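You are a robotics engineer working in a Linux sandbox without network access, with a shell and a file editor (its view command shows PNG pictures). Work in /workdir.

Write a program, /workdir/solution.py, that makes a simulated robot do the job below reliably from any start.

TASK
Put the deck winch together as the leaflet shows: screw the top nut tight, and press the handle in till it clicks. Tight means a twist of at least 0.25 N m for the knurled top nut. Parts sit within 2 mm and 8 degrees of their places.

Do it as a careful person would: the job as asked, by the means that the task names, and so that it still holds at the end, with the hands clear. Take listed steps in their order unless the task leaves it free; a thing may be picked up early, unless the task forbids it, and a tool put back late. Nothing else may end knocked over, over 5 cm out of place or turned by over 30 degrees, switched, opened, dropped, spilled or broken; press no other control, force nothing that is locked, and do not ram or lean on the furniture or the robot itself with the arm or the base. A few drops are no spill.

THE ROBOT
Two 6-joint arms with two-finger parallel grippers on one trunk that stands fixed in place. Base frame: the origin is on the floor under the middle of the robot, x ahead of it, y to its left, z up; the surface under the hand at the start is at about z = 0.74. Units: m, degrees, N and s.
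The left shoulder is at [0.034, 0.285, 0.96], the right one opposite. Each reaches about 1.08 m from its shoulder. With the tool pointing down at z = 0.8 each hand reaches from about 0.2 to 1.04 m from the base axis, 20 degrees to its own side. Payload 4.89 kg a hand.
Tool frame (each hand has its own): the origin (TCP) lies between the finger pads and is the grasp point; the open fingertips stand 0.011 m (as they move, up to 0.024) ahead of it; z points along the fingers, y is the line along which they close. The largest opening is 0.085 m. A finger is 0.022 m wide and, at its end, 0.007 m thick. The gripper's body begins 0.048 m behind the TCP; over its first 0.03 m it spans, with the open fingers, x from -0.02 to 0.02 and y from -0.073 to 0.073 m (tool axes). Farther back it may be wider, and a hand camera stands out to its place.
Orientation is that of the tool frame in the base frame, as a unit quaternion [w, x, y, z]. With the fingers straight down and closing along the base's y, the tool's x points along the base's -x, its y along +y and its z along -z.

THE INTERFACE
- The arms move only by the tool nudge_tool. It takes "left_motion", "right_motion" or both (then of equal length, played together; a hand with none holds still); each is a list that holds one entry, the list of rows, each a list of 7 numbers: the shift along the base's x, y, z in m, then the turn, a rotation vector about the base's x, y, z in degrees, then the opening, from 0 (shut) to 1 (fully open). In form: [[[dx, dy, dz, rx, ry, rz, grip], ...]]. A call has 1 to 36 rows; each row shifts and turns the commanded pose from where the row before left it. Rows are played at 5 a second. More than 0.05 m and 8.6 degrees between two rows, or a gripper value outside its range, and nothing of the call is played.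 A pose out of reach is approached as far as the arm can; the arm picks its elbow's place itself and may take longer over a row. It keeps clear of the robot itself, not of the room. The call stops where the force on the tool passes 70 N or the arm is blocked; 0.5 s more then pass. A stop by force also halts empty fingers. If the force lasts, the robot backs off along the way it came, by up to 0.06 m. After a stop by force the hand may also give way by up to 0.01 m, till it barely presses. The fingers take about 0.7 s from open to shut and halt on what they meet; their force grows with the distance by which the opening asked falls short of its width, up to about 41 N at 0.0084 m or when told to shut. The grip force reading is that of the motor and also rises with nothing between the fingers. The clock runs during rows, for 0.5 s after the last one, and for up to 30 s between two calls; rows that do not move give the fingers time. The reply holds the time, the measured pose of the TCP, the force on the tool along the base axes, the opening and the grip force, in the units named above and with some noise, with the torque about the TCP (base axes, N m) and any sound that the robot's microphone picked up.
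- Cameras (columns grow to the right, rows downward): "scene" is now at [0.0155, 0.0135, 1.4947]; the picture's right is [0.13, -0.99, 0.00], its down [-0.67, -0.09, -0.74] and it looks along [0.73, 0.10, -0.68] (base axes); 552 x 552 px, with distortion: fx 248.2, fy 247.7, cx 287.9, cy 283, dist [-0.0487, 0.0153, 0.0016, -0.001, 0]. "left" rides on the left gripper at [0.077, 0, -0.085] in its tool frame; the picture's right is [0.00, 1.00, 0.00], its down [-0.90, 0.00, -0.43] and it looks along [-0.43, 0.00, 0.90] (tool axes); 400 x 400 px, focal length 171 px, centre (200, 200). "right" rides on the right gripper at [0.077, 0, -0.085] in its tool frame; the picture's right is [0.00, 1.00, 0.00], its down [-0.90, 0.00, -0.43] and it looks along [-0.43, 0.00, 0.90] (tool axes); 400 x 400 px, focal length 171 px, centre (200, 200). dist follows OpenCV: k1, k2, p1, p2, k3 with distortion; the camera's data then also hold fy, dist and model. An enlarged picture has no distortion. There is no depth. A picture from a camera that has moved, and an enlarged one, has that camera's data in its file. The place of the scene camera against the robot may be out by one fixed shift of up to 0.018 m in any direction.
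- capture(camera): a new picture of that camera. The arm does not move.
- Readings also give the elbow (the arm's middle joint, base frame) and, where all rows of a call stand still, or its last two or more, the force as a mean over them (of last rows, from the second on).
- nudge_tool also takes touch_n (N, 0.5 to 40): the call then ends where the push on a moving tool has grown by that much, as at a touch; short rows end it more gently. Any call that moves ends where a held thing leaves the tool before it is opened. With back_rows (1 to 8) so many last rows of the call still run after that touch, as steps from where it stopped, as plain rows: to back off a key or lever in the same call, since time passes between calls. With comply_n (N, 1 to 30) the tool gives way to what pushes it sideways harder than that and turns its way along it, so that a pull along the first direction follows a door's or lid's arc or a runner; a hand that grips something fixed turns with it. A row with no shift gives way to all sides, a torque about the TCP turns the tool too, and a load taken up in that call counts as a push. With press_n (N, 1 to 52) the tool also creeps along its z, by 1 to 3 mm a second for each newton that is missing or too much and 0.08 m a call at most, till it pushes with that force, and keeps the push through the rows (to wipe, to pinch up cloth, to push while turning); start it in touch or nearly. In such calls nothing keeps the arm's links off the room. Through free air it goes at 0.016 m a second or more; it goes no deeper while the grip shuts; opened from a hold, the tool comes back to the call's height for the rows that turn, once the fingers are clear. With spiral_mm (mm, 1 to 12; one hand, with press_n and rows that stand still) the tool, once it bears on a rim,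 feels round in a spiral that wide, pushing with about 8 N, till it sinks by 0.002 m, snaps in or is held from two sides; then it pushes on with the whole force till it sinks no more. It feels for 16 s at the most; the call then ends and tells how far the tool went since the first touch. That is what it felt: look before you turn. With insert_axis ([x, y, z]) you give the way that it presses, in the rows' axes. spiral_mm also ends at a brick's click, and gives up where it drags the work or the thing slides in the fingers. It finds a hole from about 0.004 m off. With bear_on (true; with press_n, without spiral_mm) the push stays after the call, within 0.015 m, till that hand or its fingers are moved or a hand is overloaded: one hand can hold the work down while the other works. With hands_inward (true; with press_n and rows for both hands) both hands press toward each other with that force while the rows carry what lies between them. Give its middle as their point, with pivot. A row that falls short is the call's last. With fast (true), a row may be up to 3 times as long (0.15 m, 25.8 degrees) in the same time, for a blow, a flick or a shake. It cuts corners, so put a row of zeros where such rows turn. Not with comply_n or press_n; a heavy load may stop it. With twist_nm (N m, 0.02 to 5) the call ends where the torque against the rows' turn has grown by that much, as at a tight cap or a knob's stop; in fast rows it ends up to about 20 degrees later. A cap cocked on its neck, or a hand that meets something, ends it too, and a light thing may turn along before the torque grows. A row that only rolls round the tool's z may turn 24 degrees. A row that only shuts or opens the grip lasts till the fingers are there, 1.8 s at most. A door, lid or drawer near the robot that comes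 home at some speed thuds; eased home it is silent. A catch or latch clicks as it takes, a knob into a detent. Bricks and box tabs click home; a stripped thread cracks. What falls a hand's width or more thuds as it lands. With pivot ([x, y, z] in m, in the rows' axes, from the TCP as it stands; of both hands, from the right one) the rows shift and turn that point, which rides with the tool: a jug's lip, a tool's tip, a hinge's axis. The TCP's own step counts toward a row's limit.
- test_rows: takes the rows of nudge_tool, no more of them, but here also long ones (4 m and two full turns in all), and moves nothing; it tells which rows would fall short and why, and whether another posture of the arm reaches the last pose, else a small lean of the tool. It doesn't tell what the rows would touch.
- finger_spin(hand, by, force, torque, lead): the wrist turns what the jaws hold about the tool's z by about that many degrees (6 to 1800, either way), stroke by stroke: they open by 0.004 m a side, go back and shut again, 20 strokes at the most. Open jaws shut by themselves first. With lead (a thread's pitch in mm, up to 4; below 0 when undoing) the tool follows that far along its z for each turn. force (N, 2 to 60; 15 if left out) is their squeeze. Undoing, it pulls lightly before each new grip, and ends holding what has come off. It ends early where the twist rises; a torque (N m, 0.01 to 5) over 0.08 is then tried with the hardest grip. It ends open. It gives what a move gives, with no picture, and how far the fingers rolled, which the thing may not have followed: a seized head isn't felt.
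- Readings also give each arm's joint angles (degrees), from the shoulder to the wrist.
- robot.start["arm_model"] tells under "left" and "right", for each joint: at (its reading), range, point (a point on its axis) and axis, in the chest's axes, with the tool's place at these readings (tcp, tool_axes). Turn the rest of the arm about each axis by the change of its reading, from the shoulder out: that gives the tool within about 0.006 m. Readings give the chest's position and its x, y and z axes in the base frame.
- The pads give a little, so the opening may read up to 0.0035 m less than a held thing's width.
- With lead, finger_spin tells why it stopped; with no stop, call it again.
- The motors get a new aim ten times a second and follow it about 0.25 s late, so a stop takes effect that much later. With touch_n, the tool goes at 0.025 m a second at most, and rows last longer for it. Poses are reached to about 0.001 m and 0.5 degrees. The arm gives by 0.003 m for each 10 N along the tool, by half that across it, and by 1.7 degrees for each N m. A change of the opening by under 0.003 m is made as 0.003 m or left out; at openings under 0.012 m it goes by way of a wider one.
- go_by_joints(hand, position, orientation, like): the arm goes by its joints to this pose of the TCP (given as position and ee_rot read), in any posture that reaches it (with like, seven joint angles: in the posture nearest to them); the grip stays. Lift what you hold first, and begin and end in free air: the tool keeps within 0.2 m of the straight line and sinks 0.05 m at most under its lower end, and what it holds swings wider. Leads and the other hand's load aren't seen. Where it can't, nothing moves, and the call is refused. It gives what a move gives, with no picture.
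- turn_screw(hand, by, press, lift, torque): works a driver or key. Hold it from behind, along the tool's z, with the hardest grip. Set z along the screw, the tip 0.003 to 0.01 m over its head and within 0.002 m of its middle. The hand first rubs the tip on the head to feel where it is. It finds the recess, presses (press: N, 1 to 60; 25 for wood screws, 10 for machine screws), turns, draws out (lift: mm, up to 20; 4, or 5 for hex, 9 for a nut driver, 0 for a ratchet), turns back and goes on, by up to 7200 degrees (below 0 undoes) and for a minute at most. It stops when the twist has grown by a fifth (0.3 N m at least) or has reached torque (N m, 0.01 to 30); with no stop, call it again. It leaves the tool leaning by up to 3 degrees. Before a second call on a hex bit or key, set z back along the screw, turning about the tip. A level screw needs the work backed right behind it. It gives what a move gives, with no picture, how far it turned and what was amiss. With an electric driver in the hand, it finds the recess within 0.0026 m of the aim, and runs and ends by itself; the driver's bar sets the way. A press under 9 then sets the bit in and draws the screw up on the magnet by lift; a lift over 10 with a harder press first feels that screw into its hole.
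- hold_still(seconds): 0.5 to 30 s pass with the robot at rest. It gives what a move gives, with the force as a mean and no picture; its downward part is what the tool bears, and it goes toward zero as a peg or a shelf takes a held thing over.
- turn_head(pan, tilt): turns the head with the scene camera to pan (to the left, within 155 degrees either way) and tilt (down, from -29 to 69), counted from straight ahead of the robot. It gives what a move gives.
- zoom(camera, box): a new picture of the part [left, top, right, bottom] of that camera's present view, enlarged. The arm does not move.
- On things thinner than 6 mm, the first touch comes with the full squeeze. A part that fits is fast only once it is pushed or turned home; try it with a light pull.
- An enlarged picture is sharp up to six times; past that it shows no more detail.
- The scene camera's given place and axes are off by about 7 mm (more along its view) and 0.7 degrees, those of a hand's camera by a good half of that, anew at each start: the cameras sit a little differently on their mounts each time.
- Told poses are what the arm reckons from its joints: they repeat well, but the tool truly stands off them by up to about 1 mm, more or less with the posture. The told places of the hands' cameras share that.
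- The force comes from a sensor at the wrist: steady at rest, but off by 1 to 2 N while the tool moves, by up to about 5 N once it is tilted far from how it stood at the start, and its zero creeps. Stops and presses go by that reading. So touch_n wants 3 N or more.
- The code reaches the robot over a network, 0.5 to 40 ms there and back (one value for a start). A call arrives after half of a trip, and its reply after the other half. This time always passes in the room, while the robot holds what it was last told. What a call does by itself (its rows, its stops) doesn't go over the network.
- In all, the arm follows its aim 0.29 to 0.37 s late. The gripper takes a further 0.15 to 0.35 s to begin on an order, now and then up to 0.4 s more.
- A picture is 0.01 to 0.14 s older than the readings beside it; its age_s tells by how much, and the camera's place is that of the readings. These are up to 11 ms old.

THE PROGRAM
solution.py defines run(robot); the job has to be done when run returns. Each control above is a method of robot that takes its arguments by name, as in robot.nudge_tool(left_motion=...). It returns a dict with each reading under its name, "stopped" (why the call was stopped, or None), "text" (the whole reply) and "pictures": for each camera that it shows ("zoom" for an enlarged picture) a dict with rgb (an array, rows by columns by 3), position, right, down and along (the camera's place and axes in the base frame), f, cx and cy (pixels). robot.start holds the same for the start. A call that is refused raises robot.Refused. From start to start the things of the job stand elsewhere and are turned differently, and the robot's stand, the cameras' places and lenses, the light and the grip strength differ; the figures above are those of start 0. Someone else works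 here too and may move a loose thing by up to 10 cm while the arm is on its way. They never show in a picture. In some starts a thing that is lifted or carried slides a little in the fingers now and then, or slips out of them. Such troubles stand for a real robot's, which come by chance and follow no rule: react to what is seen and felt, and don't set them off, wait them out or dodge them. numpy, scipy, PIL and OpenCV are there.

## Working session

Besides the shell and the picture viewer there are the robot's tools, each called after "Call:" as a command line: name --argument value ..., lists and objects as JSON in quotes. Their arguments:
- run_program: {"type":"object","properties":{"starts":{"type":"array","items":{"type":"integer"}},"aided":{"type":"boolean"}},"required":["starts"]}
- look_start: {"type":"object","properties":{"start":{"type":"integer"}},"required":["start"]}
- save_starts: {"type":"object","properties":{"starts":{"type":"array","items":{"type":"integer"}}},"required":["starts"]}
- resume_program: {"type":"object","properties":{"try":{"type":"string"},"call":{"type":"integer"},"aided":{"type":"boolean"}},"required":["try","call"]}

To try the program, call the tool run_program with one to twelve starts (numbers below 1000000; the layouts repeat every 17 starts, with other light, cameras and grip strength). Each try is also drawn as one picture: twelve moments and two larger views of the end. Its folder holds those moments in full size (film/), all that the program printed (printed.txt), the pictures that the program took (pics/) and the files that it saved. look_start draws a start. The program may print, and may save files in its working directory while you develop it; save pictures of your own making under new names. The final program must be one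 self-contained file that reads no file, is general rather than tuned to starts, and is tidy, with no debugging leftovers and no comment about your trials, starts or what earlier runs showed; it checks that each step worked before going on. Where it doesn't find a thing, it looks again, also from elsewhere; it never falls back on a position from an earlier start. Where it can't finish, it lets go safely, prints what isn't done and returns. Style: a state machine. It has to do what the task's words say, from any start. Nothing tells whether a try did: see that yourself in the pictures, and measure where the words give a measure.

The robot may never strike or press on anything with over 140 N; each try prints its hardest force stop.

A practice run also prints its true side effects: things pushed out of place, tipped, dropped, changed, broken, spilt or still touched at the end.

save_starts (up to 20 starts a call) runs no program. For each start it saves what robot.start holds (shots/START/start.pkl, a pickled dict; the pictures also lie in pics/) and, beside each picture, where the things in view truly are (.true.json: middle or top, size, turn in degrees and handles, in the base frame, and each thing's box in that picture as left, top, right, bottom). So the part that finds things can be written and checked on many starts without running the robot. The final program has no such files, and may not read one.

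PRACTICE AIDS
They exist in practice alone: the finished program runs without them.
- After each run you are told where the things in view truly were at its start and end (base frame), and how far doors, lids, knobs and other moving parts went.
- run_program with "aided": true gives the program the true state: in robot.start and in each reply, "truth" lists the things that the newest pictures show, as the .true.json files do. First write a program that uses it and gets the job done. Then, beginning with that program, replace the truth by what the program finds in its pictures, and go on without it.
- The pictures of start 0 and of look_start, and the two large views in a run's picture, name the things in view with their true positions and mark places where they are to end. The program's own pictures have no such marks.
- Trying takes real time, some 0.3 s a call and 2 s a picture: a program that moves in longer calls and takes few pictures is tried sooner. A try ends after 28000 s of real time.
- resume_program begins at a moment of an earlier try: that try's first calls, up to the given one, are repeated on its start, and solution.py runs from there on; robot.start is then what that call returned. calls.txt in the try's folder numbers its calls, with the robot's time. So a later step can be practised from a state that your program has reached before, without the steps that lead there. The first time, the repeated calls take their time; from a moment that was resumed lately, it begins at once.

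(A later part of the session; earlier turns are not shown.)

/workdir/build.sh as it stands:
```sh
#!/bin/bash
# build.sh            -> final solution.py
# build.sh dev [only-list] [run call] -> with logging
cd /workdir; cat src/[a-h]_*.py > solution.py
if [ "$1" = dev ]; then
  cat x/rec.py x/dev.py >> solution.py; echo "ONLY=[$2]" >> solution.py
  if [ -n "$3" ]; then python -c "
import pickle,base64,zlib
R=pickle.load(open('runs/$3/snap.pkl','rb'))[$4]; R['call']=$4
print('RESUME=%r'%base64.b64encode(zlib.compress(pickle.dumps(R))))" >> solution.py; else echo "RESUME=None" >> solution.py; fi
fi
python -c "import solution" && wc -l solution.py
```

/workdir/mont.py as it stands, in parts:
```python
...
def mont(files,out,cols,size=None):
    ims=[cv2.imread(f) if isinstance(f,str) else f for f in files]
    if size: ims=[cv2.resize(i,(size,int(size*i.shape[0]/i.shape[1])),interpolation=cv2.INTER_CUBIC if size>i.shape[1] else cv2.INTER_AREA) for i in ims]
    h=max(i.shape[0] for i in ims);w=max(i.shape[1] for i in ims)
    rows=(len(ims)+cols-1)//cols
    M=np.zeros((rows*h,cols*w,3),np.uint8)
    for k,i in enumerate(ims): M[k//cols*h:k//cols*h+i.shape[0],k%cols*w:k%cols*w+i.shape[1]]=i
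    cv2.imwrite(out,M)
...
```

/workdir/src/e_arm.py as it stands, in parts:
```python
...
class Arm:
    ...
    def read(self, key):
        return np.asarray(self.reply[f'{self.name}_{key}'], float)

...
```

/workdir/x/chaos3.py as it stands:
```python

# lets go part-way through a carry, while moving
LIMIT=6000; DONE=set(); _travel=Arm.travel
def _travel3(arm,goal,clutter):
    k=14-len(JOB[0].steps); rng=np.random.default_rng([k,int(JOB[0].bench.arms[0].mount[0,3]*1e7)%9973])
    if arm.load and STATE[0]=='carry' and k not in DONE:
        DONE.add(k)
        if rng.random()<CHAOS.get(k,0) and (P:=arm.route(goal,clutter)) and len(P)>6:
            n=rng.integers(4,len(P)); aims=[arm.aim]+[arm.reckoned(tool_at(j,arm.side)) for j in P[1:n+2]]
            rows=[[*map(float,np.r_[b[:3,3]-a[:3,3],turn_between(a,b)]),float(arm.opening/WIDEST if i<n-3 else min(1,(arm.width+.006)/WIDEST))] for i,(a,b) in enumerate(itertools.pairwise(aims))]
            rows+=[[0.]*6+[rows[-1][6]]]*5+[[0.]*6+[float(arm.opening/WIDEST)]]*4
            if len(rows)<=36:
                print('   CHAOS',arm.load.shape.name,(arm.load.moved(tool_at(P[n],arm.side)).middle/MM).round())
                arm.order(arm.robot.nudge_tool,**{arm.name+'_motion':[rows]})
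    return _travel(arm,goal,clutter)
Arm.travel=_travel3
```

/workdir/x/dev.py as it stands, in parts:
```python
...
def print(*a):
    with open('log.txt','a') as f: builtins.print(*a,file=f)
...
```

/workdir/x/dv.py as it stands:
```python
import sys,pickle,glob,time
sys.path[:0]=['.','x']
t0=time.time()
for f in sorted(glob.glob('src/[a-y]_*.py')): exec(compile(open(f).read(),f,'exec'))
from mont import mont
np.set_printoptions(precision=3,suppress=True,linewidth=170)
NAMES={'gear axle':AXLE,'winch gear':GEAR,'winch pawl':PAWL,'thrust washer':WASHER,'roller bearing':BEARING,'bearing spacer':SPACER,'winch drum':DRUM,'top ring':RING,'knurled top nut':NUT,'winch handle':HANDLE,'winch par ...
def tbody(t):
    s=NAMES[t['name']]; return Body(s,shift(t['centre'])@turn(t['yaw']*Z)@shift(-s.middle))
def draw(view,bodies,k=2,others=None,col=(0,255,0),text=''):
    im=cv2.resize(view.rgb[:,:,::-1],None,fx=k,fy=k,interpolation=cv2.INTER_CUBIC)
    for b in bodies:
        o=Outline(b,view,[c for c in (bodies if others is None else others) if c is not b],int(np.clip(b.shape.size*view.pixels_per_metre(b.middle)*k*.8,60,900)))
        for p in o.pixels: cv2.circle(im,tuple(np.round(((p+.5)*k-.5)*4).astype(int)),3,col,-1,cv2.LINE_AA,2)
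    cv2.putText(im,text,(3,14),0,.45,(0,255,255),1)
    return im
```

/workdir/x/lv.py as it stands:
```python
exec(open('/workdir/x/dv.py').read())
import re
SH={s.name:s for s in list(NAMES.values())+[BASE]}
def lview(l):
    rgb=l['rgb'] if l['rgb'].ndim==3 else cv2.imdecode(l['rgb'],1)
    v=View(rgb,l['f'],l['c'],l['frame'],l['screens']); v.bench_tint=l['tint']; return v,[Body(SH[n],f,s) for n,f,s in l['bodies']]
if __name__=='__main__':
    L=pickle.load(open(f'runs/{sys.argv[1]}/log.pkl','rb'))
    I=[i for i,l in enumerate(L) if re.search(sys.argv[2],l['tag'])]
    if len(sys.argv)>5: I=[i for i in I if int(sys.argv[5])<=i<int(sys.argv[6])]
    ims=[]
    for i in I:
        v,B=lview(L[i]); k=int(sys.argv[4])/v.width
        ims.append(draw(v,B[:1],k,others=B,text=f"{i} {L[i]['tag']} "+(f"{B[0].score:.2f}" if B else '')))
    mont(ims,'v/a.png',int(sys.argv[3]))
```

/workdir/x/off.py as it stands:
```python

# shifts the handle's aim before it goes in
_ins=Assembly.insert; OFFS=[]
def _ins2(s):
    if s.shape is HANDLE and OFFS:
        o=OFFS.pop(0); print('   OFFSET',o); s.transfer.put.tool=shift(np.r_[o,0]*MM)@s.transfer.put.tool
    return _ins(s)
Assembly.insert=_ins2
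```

```bash
cd /workdir && d=$(ls -d runs/0*_start51 | tail -1); echo $d; grep -A45 "OFFSET" $d/log.txt | cut -c1-170; head -8 $d/log.txt | cut -c1-170
```

```text
runs/032_start51
   OFFSET (0, 2.6)
[598 t1728 r222 c56] insert handle
   599 touch_=4 [-0.21 -0.44 20.85 -0.19 -0.14  0.13] F [ 0.  -0.5 -1.5] M [-0.07  0.05  0.05] w 27.0 51.4 
   600 touch_=4 [ 0.58 -1.44 16.05  0.39 -0.18  0.18] F [-0.2 -1.4 -0.8] M [ 0.06 -0.04  0.06] w 27.0 52.2 ['stopped in row 9 (right hand): TOUCH']
   602 touch_=4 [-0.02 -0.64 16.75  0.39 -0.18  0.18] F [ 0.  -1.3 -0.6] M [0.03 0.03 0.03] w 27.0 52.0 ['stopped in row 6 (right hand): TOUCH']
   604 touch_=4 [ 1.58 -0.54 16.85  0.39 -0.14  0.18] F [ 0.4 -1.4 -0.4] M [0.08 0.07 0.04] w 27.0 51.6 ['stopped in row 7 (right hand): TOUCH']
   606 touch_=4 [-1.32  0.46 15.75  0.72 -0.14  0.28] F [ 0.3 -0.6 -0.6] M [0.11 0.06 0.04] w 27.0 51.5 ['stopped in row 8 (right hand): TOUCH']
   608 touch_=4 [-0.61  1.06 15.95  0.75  0.07 -0.19] F [ 0.3 -0.3 -1.1] M [ 0.08 -0.01  0.02] w 27.0 52.0 ['stopped in row 7 (right hand): TOUCH']
   610 touch_=4 [ 0.39 -1.54 15.75  0.13  0.08 -0.14] F [-0.5 -1.4 -0.6] M [0.09 0.01 0.06] w 27.0 51.7 
   611 touch_=4 [ 0.69 -2.14 14.05  0.38 -0.03 -0.18] F [ 0.1 -2.6 -0.6] M [0.03 0.04 0.04] w 27.0 52.1 ['stopped in row 3 (right hand): TOUCH']
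   613 touch_=4 [ 0.78  2.36 15.45  0.22  0.08  0.37] F [ 0.1 -0.7 -1.1] M [ 0.11 -0.01  0.04] w 27.0 52.2 ['stopped in row 5 (right hand): TOUCH']
   615 touch_=4 [-1.61 -2.14 14.85  0.09 -0.03 -0.39] F [ 1.1 -1.8  0. ] M [ 0.2   0.01 -0.04] w 27.0 51.7 
   616 touch_=4 [-1.12 -2.34 13.85  0.01 -0.14 -0.53] F [ 0.2 -1.7 -1.1] M [ 0.03 -0.06 -0.02] w 27.0 51.7 ['stopped in row 3 (right hand): TOUCH']
   618 touch_=4 [ 1.08 -1.64 15.25 -0.1  -0.17  0.63] F [ 0.2 -1.8 -1.2] M [0.08 0.02 0.06] w 27.0 51.8 
   619 touch_=4 [ 1.18 -1.94 14.15  0.18 -0.28  0.48] F [-0.4 -3.4 -0.2] M [ 0.12 -0.06  0.05] w 27.0 51.8 ['stopped in row 3 (right hand): TOUCH']
   621 touch_=4 [-1.81  2.17 14.85  0.1   0.19 -0.03] F [-0.3 -1.9  0.5] M [ 0.31 -0.04  0.08] w 27.0 51.3 
   622 touch_=4 [-1.72  2.26 11.15  0.65  0.07  0.14] F [ 0.3 -0.9 -2. ] M [-0.02  0.06  0.05] w 27.0 52.2 ['stopped in row 4 (right hand): TOUCH']
Setback: the handle does not go in.
[623 t1766 r270 c56] put_aside handle
[624 t1772 r277 c57] set_down handle
   625 touch_=4 [ 0.14  0.51  6.72 -0.16 -0.27  0.04] F [-0.2 -0.2  1.2] M [-0.03 -0.39 -0.02] w 27.0 51.6 
   626 touch_=4 [ 0.03  0.41 -1.48 -0.16 -0.11  0.04] F [-0.2 -0.3  2.2] M [-0.01 -0.32 -0.02] w 27.0 51.9 ['stopped in row 11 (right hand): TOUCH']
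[628 t1780 r286 c57] locate handle
   study handle 0.94 [543.4   0.7 754.2] yaw -92 tilt 88 err [ 0.4  0.7 -0.8] tt 88
[633 t1796 r300 c59] approach handle
   plan right pick lean 53 put lean 35 w 26.4 cost 1.18 0.11 0.07 goal 0.0 
[637 t1810 r312 c59] grasp handle
   638 touch_=6 [ 0.07 -0.93  0.89  0.15  0.29  0.09] F [-0.7 -0.3  2.4] M [ 0.06 -0.34  0.  ] w 42.9 0.1 
[640 t1818 r320 c59] carry handle
[641 t1824 r328 c59] gauge handle
   gauged 0.69 [-0.02  0.29  1.22 -0.44  0.94 -0.14] err [1.  0.5 0.1] tt 0
[650 t1852 r367 c64] carry handle
[651 t1855 r370 c64] insert handle
   652 touch_=4 [-0.27  0.11 19.93  0.21  0.06  0.29] F [ 0.3 -1.1 -1.5] M [0.02 0.1  0.11] w 27.0 51.5 
   653 touch_=4 [ 0.23  0.11 15.03 -0.01 -0.05  0.22] F [ 0.  -0.8 -1.1] M [-0.02  0.01  0.02] w 27.0 51.6 
   654 touch_=4 [ 0.03  0.21  5.43 -0.33  0.06  0.12] F [ 0.4 -0.8 -1.9] M [0.03 0.06 0.09] w 27.0 52.2 
   655 touch_=4 [-0.18  0.11  0.53  0.21 -0.3  -0.07] F [ 0.3 -1.   1.2] M [0.15 0.05 0.05] w 27.0 51.7 ['stopped in row 9 (right hand): TOUCH']
[657 t1867 r384 c64] locate handle
   study handle 0.82 [789.3 -76.6 908.4] yaw -91 tilt 0 err [ 0.3  0.4 -0.6] tt 0
[661 t1876 r393 c65] press_handle handle
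   664 touch_=4 [790.79   1.68 920.48] F [-0.3 -1.   1.2] M [ 0.15 -0.01  0.02] w 0.0 41.9 ['stopped in row 14 (right hand): TOUCH']
   665 press_=20 [790.79   1.38 919.38] F [-3.6 -2.4 19.5] M [-0.01  0.11  0.  ] w 0.0 41.8 ['heard: snap']
   666 SHORT [ 21.  53.  41.  95.  90. -69.] [ -0.4   0.1 -10.5   0.    0.    0. ] F [ 0.1 -0.6 -0.4] M [0.08 0.04 0.02] w 0.0 42.0 
[667 t1893 r409 c65] locate handle
   study handle 0.84 [789.7 -76.7 907.6] yaw -91 tilt 0 err [ 0.7  0.3 -0.4] tt 0
The handle is in place.
[553 t1559 r0 c1] locate handle
   study handle 0.78 [745.  -57.  817.1] yaw 176 tilt 90 err [-0.  -0.   0.1] tt 90
[557 t1573 r25 c14] approach handle
   plan right pick lean 54 put lean 46 w 20.5 cost 1.00 1.08 0.42 goal 1.3 handle 0.00 [752.1  66.6 907.5] yaw 120 tilt 0
Setback: the handle has moved.
[560 t1585 r38 c14] locate handle
   study handle 0.82 [752.2 -57.1 816.7] yaw 172 tilt 94 err [ 0.2 -0.1 -0.3] tt 94
[564 t1597 r82 c46] approach handle
```

```bash
cd /workdir; rm -rf runs/03[0-2]*/pics; ./build.sh && python x/lint.py; awk 'length>120' solution.py; cp solution.py keep/v033.py && ./build.sh dev && cat x/chaos3.py >> solution.py && echo "CHAOS={k:.3 for k in range(13)}; CHAOS[13]=.7; CHAOS[7]=CHAOS[9]=.15; LIMIT=5400" >> solution.py && python -c "import solution"
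```

```text
2164 solution.py
blank runs 0 trailing 0
2289 solution.py
```

Call:
run_program --starts '[52,53,54,55,56,57,58]' --aided true

```text
start 52: the program ran to its end; ended at 1310 s after 454 calls; force stops 0; side effects: none; picture: runs/033_start52/film.png
truly, at the start (base frame, m): gear axle middle [0.635, -0.162, 0.754], turned -153.0 degrees; winch gear middle [0.519, -0.011, 0.747], turned -9.0 degrees; roller bearing middle [0.663, -0.272, 0.751], turned -155.0 degrees; winch gear middle [0.751, 0.309, 0.747], turned -70.0 degrees; roller bearing middle [0.599, -0.115, 0.751], turned 89.0 degrees; thrust washer middle [0.858, 0.167, 0.763], turned -90.0 degrees; bearing spacer middle [1.008, -0.019, 0.746], turned 92.0 degrees; winch drum middle [0.625, -0.383, 0.784], turned 121.0 degrees; top ring middle [0.855, 0.075, 0.765], turned -90.0 degrees; knurled top nut middle [0.687, 0.104, 0.746], turned -138.0 degrees; winch handle middle [0.855, -0.428, 0.797], turned -85.0 degrees; handle rest middle [0.855, -0.426, 0.754], turned -85.0 degrees
truly, at the end (base frame, m): gear axle middle [0.79, -0.132, 0.778], turned -96.0 degrees; winch gear middle [0.791, -0.067, 0.781], turned -39.0 degrees; roller bearing middle [0.79, -0.1, 0.84], turned -140.0 degrees; winch gear middle [0.79, -0.133, 0.781], turned 21.0 degrees; roller bearing middle [0.79, -0.1, 0.806], turned 88.0 degrees; thrust washer middle [0.79, -0.1, 0.792], turned -128.0 degrees; bearing spacer middle [0.79, -0.1, 0.823], turned 60.0 degrees; winch drum middle [0.79, -0.099, 0.809], turned 172.0 degrees; top ring middle [0.79, -0.1, 0.857], turned -100.0 degrees; knurled top nut middle [0.79, -0.1, 0.867], turned -109.0 degrees; winch handle middle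 [0.791, -0.177, 0.908], turned -89.0 degrees
truly, parts that move: anchor down button slides from 0 (shut) to 3 (open) mm: -0 at the start, -0 to -0 on the way, -0 at the end
left 0

start 53: the program ran to its end; ended at 1676 s after 569 calls; force stops 0; side effects: none; picture: runs/033_start53/film.png
truly, at the start (base frame, m): gear axle middle [0.63, -0.009, 0.754], turned -99.0 degrees; winch gear middle [0.883, 0.059, 0.747], turned -122.0 degrees; winch pawl middle [0.643, -0.082, 0.75], turned 149.0 degrees; roller bearing middle [0.944, 0.014, 0.751], turned 18.0 degrees; gear axle middle [0.662, 0.382, 0.754], turned 44.0 degrees; winch gear middle [0.701, 0.474, 0.747], turned 148.0 degrees; roller bearing middle [0.559, -0.043, 0.751], turned -35.0 degrees; thrust washer middle [0.808, 0.267, 0.763], turned -90.0 degrees; bearing spacer middle [0.73, -0.174, 0.746], turned -32.0 degrees; winch drum middle [0.696, -0.287, 0.784], turned 92.0 degrees; top ring middle [0.805, 0.175, 0.765], turned -90.0 degrees; knurled top nut middle [0.606, 0.077, 0.746], turned -49.0 degrees; winch handle middle [0.804, -0.347, 0.797], turned -92.0 degrees; winch parts board middle [0.76, 0.215, 0.753], turned -90.0 degrees
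truly, at the end (base frame, m): gear axle middle [0.74, 0.032, 0.778], turned -145.0 degrees; winch gear middle [0.741, 0.032, 0.781], turned 172.0 degrees; winch pawl middle [0.773, -0.004, 0.774], turned -90.0 degrees; roller bearing middle [0.74, 0.001, 0.84], turned 30.0 degrees; winch gear middle [0.74, -0.032, 0.781], turned -159.0 degrees; roller bearing middle [0.74, 0.0, 0.806], turned -23.0 degrees; thrust washer middle [0.74, 0.0, 0.792], turned -133.0 degrees; bearing spacer middle [0.74, 0.0, 0.823], turned -129.0 degrees; winch drum middle [0.74, 0.001, 0.809], turned 98.0 degrees; top ring middle [0.739, 0.0, 0.857], turned -103.0 degrees; knurled top nut middle [0.74, 0.0, 0.867], turned 1.0 degrees; winch handle middle [0.74, -0.077, 0.908], turned -90.0 degrees; anchor down button middle [0.48, -0.746, 0.778], slid to -0.0 (shut 0.0, open 0.003)
truly, parts that move: anchor down button slides from 0 (shut) to 3 (open) mm: -0 at the start, -0 to -0 on the way, -0 at the end
left 0

start 54: the program ran to its end; ended at 2360 s after 786 calls; force stops 0; side effects: winch bearing1 on the floor; picture: runs/033_start54/film.png
truly, at the start (base frame, m): winch gear middle [0.599, 0.459, 0.747], turned -155.0 degrees; roller bearing middle [0.562, -0.01, 0.751], turned -163.0 degrees; winch gear middle [0.759, 0.462, 0.747], turned 59.0 degrees; winch pawl middle [0.633, -0.082, 0.75], turned -55.0 degrees; roller bearing middle [0.816, -0.051, 0.751], turned -161.0 degrees; thrust washer middle [0.778, 0.328, 0.763], turned -95.0 degrees; bearing spacer middle [0.968, 0.018, 0.746], turned 105.0 degrees; winch drum middle [0.615, -0.214, 0.784], turned -101.0 degrees; top ring middle [0.768, 0.237, 0.765], turned -95.0 degrees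; knurled top nut middle [0.568, 0.16, 0.746], turned 179.0 degrees; winch handle middle [0.76, -0.249, 0.789], turned -94.0 degrees; handle rest middle [0.774, -0.275, 0.754], turned -74.0 degrees; winch parts board middle [0.726, 0.28, 0.753], turned -95.0 degrees
truly, at the end (base frame, m): winch gear middle [0.74, 0.083, 0.781], turned 69.0 degrees; roller bearing middle [0.74, 0.05, 0.806], turned -157.0 degrees; winch gear middle [0.74, 0.019, 0.781], turned 111.0 degrees; roller bearing middle [0.845, -0.621, 0.011], turned -146.0 degrees; thrust washer middle [0.74, 0.05, 0.792], turned -145.0 degrees; bearing spacer middle [0.74, 0.05, 0.823], turned 121.0 degrees; winch drum middle [0.615, -0.214, 0.784], turned -101.0 degrees; top ring middle [0.768, 0.239, 0.765], turned -93.0 degrees; knurled top nut middle [0.568, 0.16, 0.746], turned 179.0 degrees; winch handle middle [0.76, -0.249, 0.789], turned -94.0 degrees; anchor down button middle [0.48, -0.696, 0.778], slid to -0.0 (shut 0.0, open 0.003)
truly, parts that move: anchor down button slides from 0 (shut) to 3 (open) mm: -0 at the start, -0 to -0 on the way, -0 at the end
left 5

start 55: the program ran to its end; ended at 2239 s after 511 calls; force stops 0; side effects: none; picture: runs/033_start55/film.png
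truly, at the start (base frame, m): gear axle middle [0.881, 0.324, 0.754], turned 147.0 degrees; winch gear middle [0.681, 0.133, 0.747], turned 78.0 degrees; winch pawl middle [0.653, 0.022, 0.75], turned 69.0 degrees; roller bearing middle [0.748, -0.084, 0.751], turned -160.0 degrees; gear axle middle [0.61, 0.187, 0.754], turned -148.0 degrees; winch gear middle [0.623, 0.248, 0.747], turned -79.0 degrees; winch pawl middle [0.657, -0.23, 0.75], turned 39.0 degrees; roller bearing middle [1.037, 0.032, 0.751], turned -71.0 degrees; thrust washer middle [0.908, 0.267, 0.763], turned -90.0 degrees; bearing spacer middle [0.804, -0.331, 0.746], turned -100.0 degrees; winch drum middle [0.808, -0.22, 0.784], turned -93.0 degrees; top ring middle [0.905, 0.175, 0.765], turned -90.0 degrees; knurled top nut middle [0.809, 0.081, 0.757], turned -60.0 degrees; winch handle middle [0.925, -0.312, 0.797], turned -90.0 degrees; winch parts board middle [0.86, 0.215, 0.753], turned -90.0 degrees
truly, at the end (base frame, m): 
truly, parts that move: anchor down button slides from 0 (shut) to 3 (open) mm: -0 at the start, -0 to -0 on the way, -0 at the end
left 10

start 56: the program ran to its end; ended at 1551 s after 515 calls; force stops 0; side effects: none; picture: runs/033_start56/film.png
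truly, at the start (base frame, m): gear axle middle [0.656, 0.058, 0.754], turned -93.0 degrees; winch gear middle [0.836, 0.522, 0.747], turned -167.0 degrees; winch pawl middle [0.726, 0.027, 0.75], turned -169.0 degrees; roller bearing middle [0.846, -0.132, 0.751], turned 140.0 degrees; winch gear middle [0.81, 0.444, 0.747], turned 158.0 degrees; winch pawl middle [0.782, -0.298, 0.75], turned 140.0 degrees; roller bearing middle [0.789, -0.056, 0.751], turned 8.0 degrees; thrust washer middle [0.885, 0.328, 0.763], turned -84.0 degrees; bearing spacer middle [0.992, 0.053, 0.746], turned 174.0 degrees; winch drum middle [0.687, -0.214, 0.784], turned 95.0 degrees; top ring middle [0.892, 0.236, 0.765], turned -84.0 degrees; knurled top nut middle [0.687, 0.232, 0.746], turned 69.0 degrees; winch handle middle [0.878, -0.369, 0.756], turned 97.0 degrees
truly, at the end (base frame, m): winch pawl middle [0.873, 0.046, 0.774], turned -91.0 degrees; roller bearing middle [0.84, 0.05, 0.84], turned 165.0 degrees; winch gear middle [0.84, 0.018, 0.781], turned -129.0 degrees; winch pawl middle [0.807, 0.055, 0.774], turned 90.0 degrees; roller bearing middle [0.84, 0.05, 0.806], turned 149.0 degrees; thrust washer middle [0.84, 0.05, 0.792], turned -127.0 degrees; bearing spacer middle [0.84, 0.05, 0.823], turned -177.0 degrees; winch drum middle [0.841, 0.05, 0.809], turned 119.0 degrees; top ring middle [0.84, 0.05, 0.857], turned -97.0 degrees; knurled top nut middle [0.84, 0.05, 0.867], turned 101.0 degrees; winch handle middle [0.839, -0.027, 0.908], turned -90.0 degrees; anchor down button middle [0.58, -0.696, 0.778], slid to -0.0 (shut 0.0, open 0.003)
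truly, parts that move: anchor down button slides from 0 (shut) to 3 (open) mm: -0 at the start, -0 to -0 on the way, -0 at the end
left 0

start 57: the program ran to its end; ended at 1818 s after 638 calls; force stops 0; side effects: none; picture: runs/033_start57/film.png
truly, at the start (base frame, m): gear axle middle [0.751, 0.148, 0.754], turned -2.0 degrees; winch gear middle [0.883, 0.43, 0.747], turned -72.0 degrees; roller bearing middle [0.9, -0.07, 0.751], turned 84.0 degrees; winch gear middle [0.771, 0.5, 0.747], turned 1.0 degrees; winch pawl middle [0.76, -0.345, 0.75], turned -99.0 degrees; roller bearing middle [0.681, 0.053, 0.751], turned -16.0 degrees; thrust washer middle [0.881, 0.321, 0.763], turned -94.0 degrees; bearing spacer middle [0.993, 0.07, 0.746], turned -36.0 degrees; winch drum middle [0.747, -0.211, 0.784], turned 56.0 degrees; top ring middle [0.872, 0.229, 0.765], turned -94.0 degrees; knurled top nut middle [0.71, -0.01, 0.746], turned 176.0 degrees; winch handle middle [0.88, -0.291, 0.797], turned -93.0 degrees; handle rest middle [0.881, -0.289, 0.754], turned -93.0 degrees
truly, at the end (base frame, m): winch gear middle [0.84, 0.082, 0.781], turned -158.0 degrees; winch pawl middle [0.873, 0.045, 0.774], turned -90.0 degrees; roller bearing middle [0.84, 0.05, 0.84], turned -7.0 degrees; thrust washer middle [0.84, 0.05, 0.792], turned -150.0 degrees; bearing spacer middle [0.84, 0.05, 0.823], turned -1.0 degrees; winch drum middle [0.84, 0.049, 0.809], turned 84.0 degrees; top ring middle [0.84, 0.05, 0.857], turned -78.0 degrees; knurled top nut middle [0.84, 0.05, 0.867], turned -138.0 degrees; winch handle middle [0.84, -0.027, 0.908], turned -90.0 degrees; anchor down button middle [0.58, -0.696, 0.778], slid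 to -0.0 (shut 0.0, open 0.003)
truly, parts that move: anchor down button slides from 0 (shut) to 3 (open) mm: -0 at the start, -0 to -0 on the way, -0 at the end
left 0

start 58: the program ran to its end; ended at 1606 s after 606 calls; force stops 0; side effects: none; picture: runs/033_start58/film.png
truly, at the start (base frame, m): winch gear middle [0.715, 0.279, 0.747], turned -116.0 degrees; winch pawl middle [0.575, -0.137, 0.75], turned -11.0 degrees; roller bearing middle [0.884, -0.051, 0.751], turned 178.0 degrees; gear axle middle [0.574, -0.091, 0.754], turned -74.0 degrees; winch gear middle [0.958, -0.116, 0.747], turned 14.0 degrees; winch pawl middle [0.612, -0.128, 0.75], turned 111.0 degrees; roller bearing middle [0.698, -0.29, 0.751], turned 131.0 degrees; thrust washer middle [0.799, 0.145, 0.763], turned -90.0 degrees; bearing spacer middle [0.617, -0.219, 0.746], turned 176.0 degrees; winch drum middle [0.629, -0.391, 0.784], turned -91.0 degrees; top ring middle [0.796, 0.053, 0.765], turned -90.0 degrees; knurled top nut middle [0.564, 0.047, 0.746], turned 16.0 degrees; winch handle middle [0.806, -0.404, 0.789], turned -80.0 degrees; leaflet middle [0.941, 0.26, 0.873], turned 90.0 degrees; winch parts board middle [0.751, 0.093, 0.753], turned -90.0 degrees; handle rest middle [0.808, -0.433, 0.754], turned -85.0 degrees
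truly, at the end (base frame, m): winch gear middle [0.74, -0.132, 0.781], turned -38.0 degrees; winch pawl middle [0.707, -0.096, 0.774], turned 91.0 degrees; roller bearing middle [0.884, -0.051, 0.751], turned 178.0 degrees; winch gear middle [0.74, -0.068, 0.781], turned -69.0 degrees; winch pawl middle [0.773, -0.105, 0.774], turned -90.0 degrees; roller bearing middle [0.74, -0.1, 0.806], turned -97.0 degrees; thrust washer middle [0.74, -0.1, 0.792], turned -130.0 degrees; bearing spacer middle [0.109, -0.176, 0.062], turned 3.0 degrees; winch drum middle [0.629, -0.391, 0.784], turned -91.0 degrees; top ring middle [0.796, 0.053, 0.765], turned -90.0 degrees; knurled top nut middle [0.564, 0.047, 0.746], turned 16.0 degrees; winch handle middle [0.806, -0.404, 0.789], turned -80.0 degrees
truly, parts that move: anchor down button slides from 0 (shut) to 3 (open) mm: -0 at the start, -0 to -0 on the way, -0 at the end
left 6
```

```bash
cd /workdir; for s in 52 53 54 55 56 57 58; do echo "== $s"; grep "CHAOS\|DROP\|Setback\|make_room" runs/033_start$s/log.txt | grep -v "slipped out" | cut -c1-150 | head -24; done
```

```text
== 52
   CHAOS pawl [848. -23. 854.]
   CHAOS drum [ 722. -249.  918.]
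   CHAOS handle [ 791. -177.  950.]
== 53
   CHAOS gear axle [721. 172. 891.]
   CHAOS pawl [709. -55. 865.]
   CHAOS bearing spacer [738. -29. 909.]
   CHAOS drum [ 731. -140.  894.]
   CHAOS handle [ 746. -108.  952.]
== 54
   CHAOS gear axle [730.  13. 817.]
   CHAOS gear [740.  82. 824.]
   CHAOS roller bearing [740.  50. 910.]
Setback: no roller bearing is in sight.
Setback: no roller bearing is in sight.
Setback: no roller bearing is in sight.
Setback: no roller bearing is in sight.
== 55
   CHAOS gear [818. 111. 799.]
   CHAOS gear [714.  78. 880.]
[216 t629 r908 c184] make_room pawl
Setback: no hand gets at the pawl.
Setback: the pawl is not where it was seen.
[253 t838 r1230 c318] make_room pawl
Setback: no hand gets at the pawl.
[265 t928 r1387 c403] make_room pawl
Setback: no hand gets at the pawl.
[286 t1066 r1600 c512] make_room pawl
Setback: no hand gets at the pawl.
[299 t1181 r1767 c592] make_room pawl
Setback: the pawl has moved.
Setback: the pawl is not where it was seen.
[324 t1347 r1994 c699] make_room pawl
Setback: the pawl has moved.
Setback: the pawl is not where it was seen.
Setback: the pawl is not where it was seen.
Setback: the pawl is not where it was seen.
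Setback: the pawl is not where it was seen.
[408 t1849 r2698 c1001] make_room pawl
Setback: no hand gets at the pawl.
   DROP 474 stopped in row 13 (left hand): the held  [0.7437, 0.0074, 0.8947] [0.4609, -0.4736, 1.1277] 0.0053 0.0353
== 56
   CHAOS gear axle [837.   7. 817.]
Setback: the fingers did not close on the gear.
Setback: the gear is not where it was seen.
   CHAOS roller bearing [824.  26. 913.]
   CHAOS handle [ 818. -215.  806.]
== 57
   DROP 124 stopped in row 6 (left hand): the held t [0.755, 0.2154, 0.8285] [0.4608, -0.4739, 1.1275] 0.0 0.0853
   CHAOS gear [857. 246. 797.]
   DROP 195 stopped in row 5 (left hand): the held t [0.8853, 0.2851, 0.8162] [0.4612, -0.4748, 1.1276] 0.0158 0.0176
   DROP 234 stopped in row 17 (right hand): the held [0.4608, 0.4739, 1.1279] [0.6924, 0.0294, 0.9089] 0.0353 0.0047
   CHAOS pawl [711. 146. 826.]
   DROP 335 stopped in row 6 (left hand): the held t [0.6589, 0.1618, 0.8105] [0.4613, -0.4741, 1.1275] 0.0058 0.0047
[343 t934 r1236 c179] make_room pawl
   CHAOS bearing spacer [840.  50. 905.]
   DROP 443 stopped in row 8 (left hand): the held t [0.9147, 0.0584, 0.8664] [0.4613, -0.4734, 1.1268] 0.0223 0.0436
   CHAOS top ring [858. 177. 874.]
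   CHAOS handle [ 855. -118.  953.]
== 58
   CHAOS gear axle [751. -48. 822.]
[117 t323 r499 c89] make_room gear axle
   CHAOS roller bearing [ 712. -192.  913.]
   CHAOS bearing spacer [740. -99. 904.]
Setback: no bearing spacer is in sight.
Setback: no bearing spacer is in sight.
Setback: no bearing spacer is in sight.
Setback: no bearing spacer is in sight.
```

```bash
cd /workdir && sed -n '1,26p' runs/033_start55/log.txt | cut -c1-130 | grep known; grep -n "" runs/033_start55/log.txt | sed -n '/locate pawl/,$p' | cut -c1-175 | head -130
```

```text
   known parts board 0.81 [860.  215.4 753. ] yaw -90 tilt 0 
   known leaflet 0.86 [1074.7 -257.8  872.5] yaw -91 tilt 0 
   known leaflet 0.84 [1042.2  361.6  872.5] yaw 91 tilt 0 
   known handle rest 0.83 [ 925.7 -310.2  754. ] yaw -90 tilt 0 err [ 0.7 -0.2  0. ] tt 0
   known pawl 0.52 [973.7 481.  802.3] yaw 163 tilt 0 
   known pawl 1.02 [ 656.9 -230.2  750. ] yaw 40 tilt 0 err [-0.1 -0.2  0. ] tt 0
   known gear axle 0.94 [610.1 186.9 754. ] yaw -1 tilt 0 err [ 0.1 -0.1  0. ] tt 0
   known gear axle 1.02 [881.1 324.5 754. ] yaw 26 tilt 0 err [0.1 0.5 0. ] tt 0
   known thrust washer 1.10 [908.1 267.1 768.5] yaw 1 tilt 0 err [0.1 0.1 5.5] tt 0
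   known roller bearing 0.90 [748.1 -84.1 751. ] yaw 0 tilt 0 err [ 0.1 -0.1  0. ] tt 0
   known roller bearing 0.75 [1037.4   32.2  751. ] yaw 3 tilt 0 err [0.4 0.2 0. ] tt 0
   known top ring 1.04 [905.1 175.3 765. ] yaw 1 tilt 0 err [0.1 0.3 0. ] tt 0
   known gear 1.08 [623.6 248.2 747. ] yaw 20 tilt 0 err [0.6 0.2 0. ] tt 0
   known gear 1.09 [681.6 133.6 747. ] yaw -3 tilt 0 err [0.6 0.6 0. ] tt 0
   known top nut 0.78 [809.2  80.9 759.9] yaw -173 tilt 39 err [ 0.2 -0.1  2.9] tt 38
   known bearing spacer 1.10 [ 804.9 -331.6  746. ] yaw 4 tilt 0 err [ 0.9 -0.6  0. ] tt 0
   known handle 0.83 [ 925.5 -312.2  796.4] yaw -90 tilt 1 err [ 0.5 -0.2 -0.6] tt 0
   known drum 0.76 [ 808.2 -220.5  784. ] yaw 4 tilt 0 err [ 0.2 -0.5  0. ] tt 0
113:[211 t600 r825 c133] locate pawl
114:   study pawl 0.47 [1052.4  486.   751.3] yaw -153 tilt 30 err [399.4 464.    1.3] tt 0
115:[216 t629 r908 c184] make_room pawl
116:Setback: no hand gets at the pawl.
117:[216 t629 r910 c185] search pawl
118:   study pawl 0.51 [965.4 487.5 751.1] yaw -167 tilt 23 err [312.4 465.5   1.1] tt 0
119:   known pawl 0.51 [965.4 487.5 751.1] yaw -167 tilt 23 
120:[224 t679 r977 c207] locate pawl
121:   study None err [312.4 465.5   1.1] tt 0
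122:Setback: the pawl is not where it was seen.
123:[228 t718 r1016 c215] search pawl
124:   study pawl 0.60 [1103.3  566.8  759.3] yaw 18 tilt 33 err [450.3 544.8   9.3] tt 0
125:   known pawl 0.60 [1103.3  566.8  759.3] yaw 18 tilt 33 
126:[249 t814 r1161 c276] locate pawl
127:   study pawl 0.61 [1101.1  566.6  760.4] yaw 20 tilt 41 err [448.1 544.6  10.4] tt 0
128:[253 t838 r1230 c318] make_room pawl
129:Setback: no hand gets at the pawl.
130:[253 t838 r1231 c319] search pawl
131:   study pawl 0.51 [1105.1  567.   748.6] yaw 11 tilt 5 err [452.1 545.   -1.4] tt 0
132:   known pawl 0.51 [1105.1  567.   748.6] yaw 11 tilt 5 
133:[261 t901 r1320 c360] locate pawl
134:   study pawl 0.55 [1102.7  567.   759.6] yaw 19 tilt 33 err [449.7 545.    9.6] tt 0
135:[265 t928 r1387 c403] make_room pawl
136:Setback: no hand gets at the pawl.
137:[265 t928 r1388 c404] search pawl
138:   study None err [449.5 544.8   2. ] tt 0
139:   study pawl 0.56 [968.3 488.6 754.7] yaw -167 tilt 21 err [315.3 466.6   4.7] tt 0
140:   known pawl 0.56 [968.3 488.6 754.7] yaw -167 tilt 21 
141:[282 t1028 r1520 c464] locate pawl
142:   study pawl 0.46 [988.6 479.1 754.2] yaw 161 tilt 0 err [335.6 457.1   4.2] tt 0
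143:[286 t1066 r1600 c512] make_room pawl
144:Setback: no hand gets at the pawl.
145:[286 t1066 r1603 c514] search pawl
146:   known pawl 0.77 [1026.2  488.4  752. ] yaw -172 tilt 0 err [373.2 466.4   2. ] tt 0
147:[295 t1156 r1698 c545] locate pawl
148:   study pawl 0.53 [964.7 481.  754.1] yaw -52 tilt 52 err [311.7 459.    4.1] tt 0
149:[299 t1181 r1767 c592] make_room pawl
150:[299 t1181 r1768 c594] approach pawl
151:   plan left pick lean 25 put lean 25 w 25.7 cost 0.99 0.45 0.09 goal 0.0 
152:Setback: the pawl has moved.
153:[303 t1228 r1801 c594] locate pawl
154:   study None err [311.7 459.    4.1] tt 0
155:Setback: the pawl is not where it was seen.
156:[308 t1255 r1844 c617] search pawl
157:   study pawl 0.52 [973.3 480.9 756.8] yaw 162 tilt 0 err [320.3 458.9   6.8] tt 0
158:   known pawl 0.52 [973.3 480.9 756.8] yaw 162 tilt 0 
159:[320 t1332 r1934 c651] locate pawl
160:   study pawl 0.45 [971.9 480.9 773.9] yaw 161 tilt 13 err [318.9 458.9  23.9] tt 0
161:[324 t1347 r1994 c699] make_room pawl
162:[324 t1347 r1996 c701] approach pawl
163:   plan left pick lean 25 put lean 25 w 23.2 cost 1.65 0.46 0.12 goal 0.0 
164:Setback: the pawl has moved.
165:[327 t1382 r2023 c701] locate pawl
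166:   study None err [318.9 458.9  23.9] tt 0
167:Setback: the pawl is not where it was seen.
168:[332 t1405 r2063 c721] search pawl
169:   known pawl 0.71 [1075.3  489.   752. ] yaw -169 tilt 0 err [422.3 467.    2. ] tt 0
170:[341 t1456 r2121 c738] locate pawl
171:   study None err [422.3 467.    2. ] tt 0
172:Setback: the pawl is not where it was seen.
173:[345 t1475 r2149 c751] search pawl
174:   study None err [344.1 459.2   2. ] tt 0
175:   study pawl 0.48 [953.6 481.7 798.3] yaw 162 tilt 10 err [300.6 459.7  48.3] tt 0
176:   known pawl 0.48 [953.6 481.7 798.3] yaw 162 tilt 10 
177:[361 t1570 r2306 c832] locate pawl
178:   study None err [300.6 459.7  48.3] tt 0
179:Setback: the pawl is not where it was seen.
180:[365 t1606 r2340 c837] search pawl
181:   known pawl 0.70 [1058.   488.9  752. ] yaw -165 tilt 0 err [405.  466.9   2. ] tt 0
182:[389 t1738 r2530 c920] locate pawl
183:   study None err [405.  466.9   2. ] tt 0
184:Setback: the pawl is not where it was seen.
185:[393 t1753 r2567 c942] search pawl
186:   study pawl 0.54 [966.  479.5 754.1] yaw -90 tilt 87 err [313.  457.5   4.1] tt 0
187:   known pawl 0.54 [966.  479.5 754.1] yaw -90 tilt 87 
188:[404 t1832 r2660 c975] locate pawl
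189:   study pawl 0.46 [1019.3  485.   751.8] yaw -77 tilt 82 err [366.3 463.    1.8] tt 0
190:[408 t1849 r2698 c1001] make_room pawl
191:Setback: no hand gets at the pawl.
192:[408 t1849 r2700 c1003] search pawl
193:   study None err [330.6 460.8   2. ] tt 0
194:   known pawl 1.01 [653.5  22.3 750. ] yaw 69 tilt 0 err [0.5 0.3 0. ] tt 0
195:[462 t2080 r2965 c1102] locate pawl
196:   study pawl 0.96 [653.5  22.3 750. ] yaw 69 tilt 0 err [0.5 0.3 0. ] tt 0
197:[466 t2090 r2973 c1104] approach pawl
198:   plan left pick lean 3 put lean 3 w 17.6 cost 0.25 0.01 1.10 goal 0.0 
199:[470 t2106 r2985 c1104] grasp pawl
200:   471 touch_=6 [ 0.02  0.65 -0.11  0.02  0.25  0.08] F [ 0.6  3.  -0.6] M [-0.46  0.07 -0.01] w 33.6 0.1 
201:[473 t2113 r2992 c1104] carry pawl
202:   DROP 474 stopped in row 13 (left hand): the held  [0.7437, 0.0074, 0.8947] [0.4609, -0.4736, 1.1277] 0.0053 0.0353
203:Setback: the pawl slipped out of the hand.
204:[474 t2117 r2996 c1104] recover pawl
205:[474 t2117 r2996 c1104] search pawl
206:   known pawl 0.79 [755.2 -21.  742.7] yaw 4 tilt 91 err [102.2 -43.   -7.3] tt 0
207:[478 t2123 r3004 c1107] locate pawl
208:   study pawl 0.75 [755.3 -21.3 743.6] yaw 4 tilt 90 err [102.3 -43.3  -6.4] tt 0
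209:[482 t2133 r3029 c1124] approach pawl
210:   plan right pick lean 0 put lean 0 w 20.0 cost 0.55 0.03 0.04 goal 6.0 pawl 0.75 [680.   -0.  743.6] yaw 4 tilt 90
211:[486 t2164 r3050 c1124] grasp pawl
212:   487 touch_=6 [ 0.09 -0.17 -0.73 -0.08 -0.18 -0.09] F [ 0.7 -0.6 -0.3] M [ 0.07  0.06 -0.01] w 35.3 0.1 
213:[489 t2172 r3056 c1124] carry pawl
214:[490 t2174 r3059 c1124] set_down pawl
215:   491 touch_=4 [-0.03  0.32  6.12  0.    0.01 -0.  ] F [ 0.7 -0.5  0.2] M [0.07 0.06 0.  ] w 19.9 41.3 
216:   492 touch_=4 [-0.43  0.22  0.22  0.    0.01 -0.  ] F [ 0.6 -0.5  0.3] M [0.05 0.06 0.  ] w 19.9 40.8 ['stopped in row 10 (right hand): TOUCH']
217:[494 t2182 r3066 c1124] locate pawl
218:   study pawl 0.90 [679.8   0.5 743.6] yaw 4 tilt 90 err [ 26.8 -21.5  -6.4] tt 0
219:[498 t2191 r3084 c1135] approach pawl
220:   plan right pick lean 58 put lean 32 w 17.2 cost 1.80 0.65 0.03 goal 2.5 pawl 0.00 [683.  -3. 750.] yaw -45 tilt 0
221:[501 t2209 r3095 c1135] grasp pawl
222:   502 touch_=6 [ 0.12 -0.84 -0.32  0.03  0.1   0.15] F [-0.2  0.3  3.1] M [0.38 0.   0.11] w 33.6 0.1 
223:   503 touch_=3 [ 0.22 -0.84 -1.52  0.07 -0.    0.3 ] F [0.1 0.3 3.7] M [0.38 0.   0.08] w 33.6 0.1 ['stopped in row 6 (right hand): TOUCH']
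224:[505 t2219 r3102 c1135] carry pawl
225:[506 t2225 r3108 c1136] set_down pawl
226:   507 touch_=4 [ 0.02 -0.63  5.96  0.1  -0.03 -0.04] F [ 1.2 -0.1 -0.7] M [-0.01  0.11  0.06] w 17.5 40.9 
227:   508 touch_=4 [ 0.02 -0.63  0.86  0.1  -0.03 -0.04] F [ 0.8 -0.1 -0.3] M [-0.03  0.06  0.06] w 17.5 39.8 ['stopped in row 9 (right hand): TOUCH']
228:[510 t2232 r3114 c1136] finish pawl
229:Not done: pawl, pawl, thrust washer, roller bearing, bearing spacer, roller bearing, drum, top ring, top nut, handle
```

```bash
cd /workdir && ls -la runs/033_start55/log.pkl && cat > x/t2.py <<'EOF'
exec(open('x/lv.py').read().split("if __name__")[0])
L=pickle.load(open('runs/033_start55/log.pkl','rb')); ims=[]
for i,l in enumerate(L):
    if l['bodies'] and l['bodies'][0][0]=='pawl' and l['bodies'][0][1][1,3]>.4:
        v,B=lview(l); ims.append(draw(v,B[:1],300/v.width,others=B,text=f"{i} {l['tag']} {B[0].score:.2f}"))
print(len(ims)); mont(ims[:30],'v/a.png',6)
print([(i,l['tag'],l['bodies'] and (l['bodies'][0][1][:3,3]*1000).round().tolist()) for i,l in enumerate(L[:50]) if 'pawl' in l['tag'] or 'axle' in l['tag']])
EOF
python x/t2.py
```

```text
-rw-r--r-- 1 agent agent 33492710 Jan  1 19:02 runs/033_start55/log.pkl
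83
[(37, 'search#85 gear axle', [881.0, 324.0, 740.0]), (38, 'search#87 gear axle', [610.0, 187.0, 740.0]), (39, 'search#90 pawl', [654.0, -233.0, 740.0]), (40, 'search#93 pawl', []), (41, 'search#96 pawl', []), (42, 'search#98 pawl', [1013.0, 227.0, 742.0]), (43, 'search#101 pawl', [967.0, 486.0, 742.0]), (44, 'search#103 pawl', [978.0, 480.0, 792.0]), (45, 'search#105 pawl', [978.0, 480.0, 792.0])]
```

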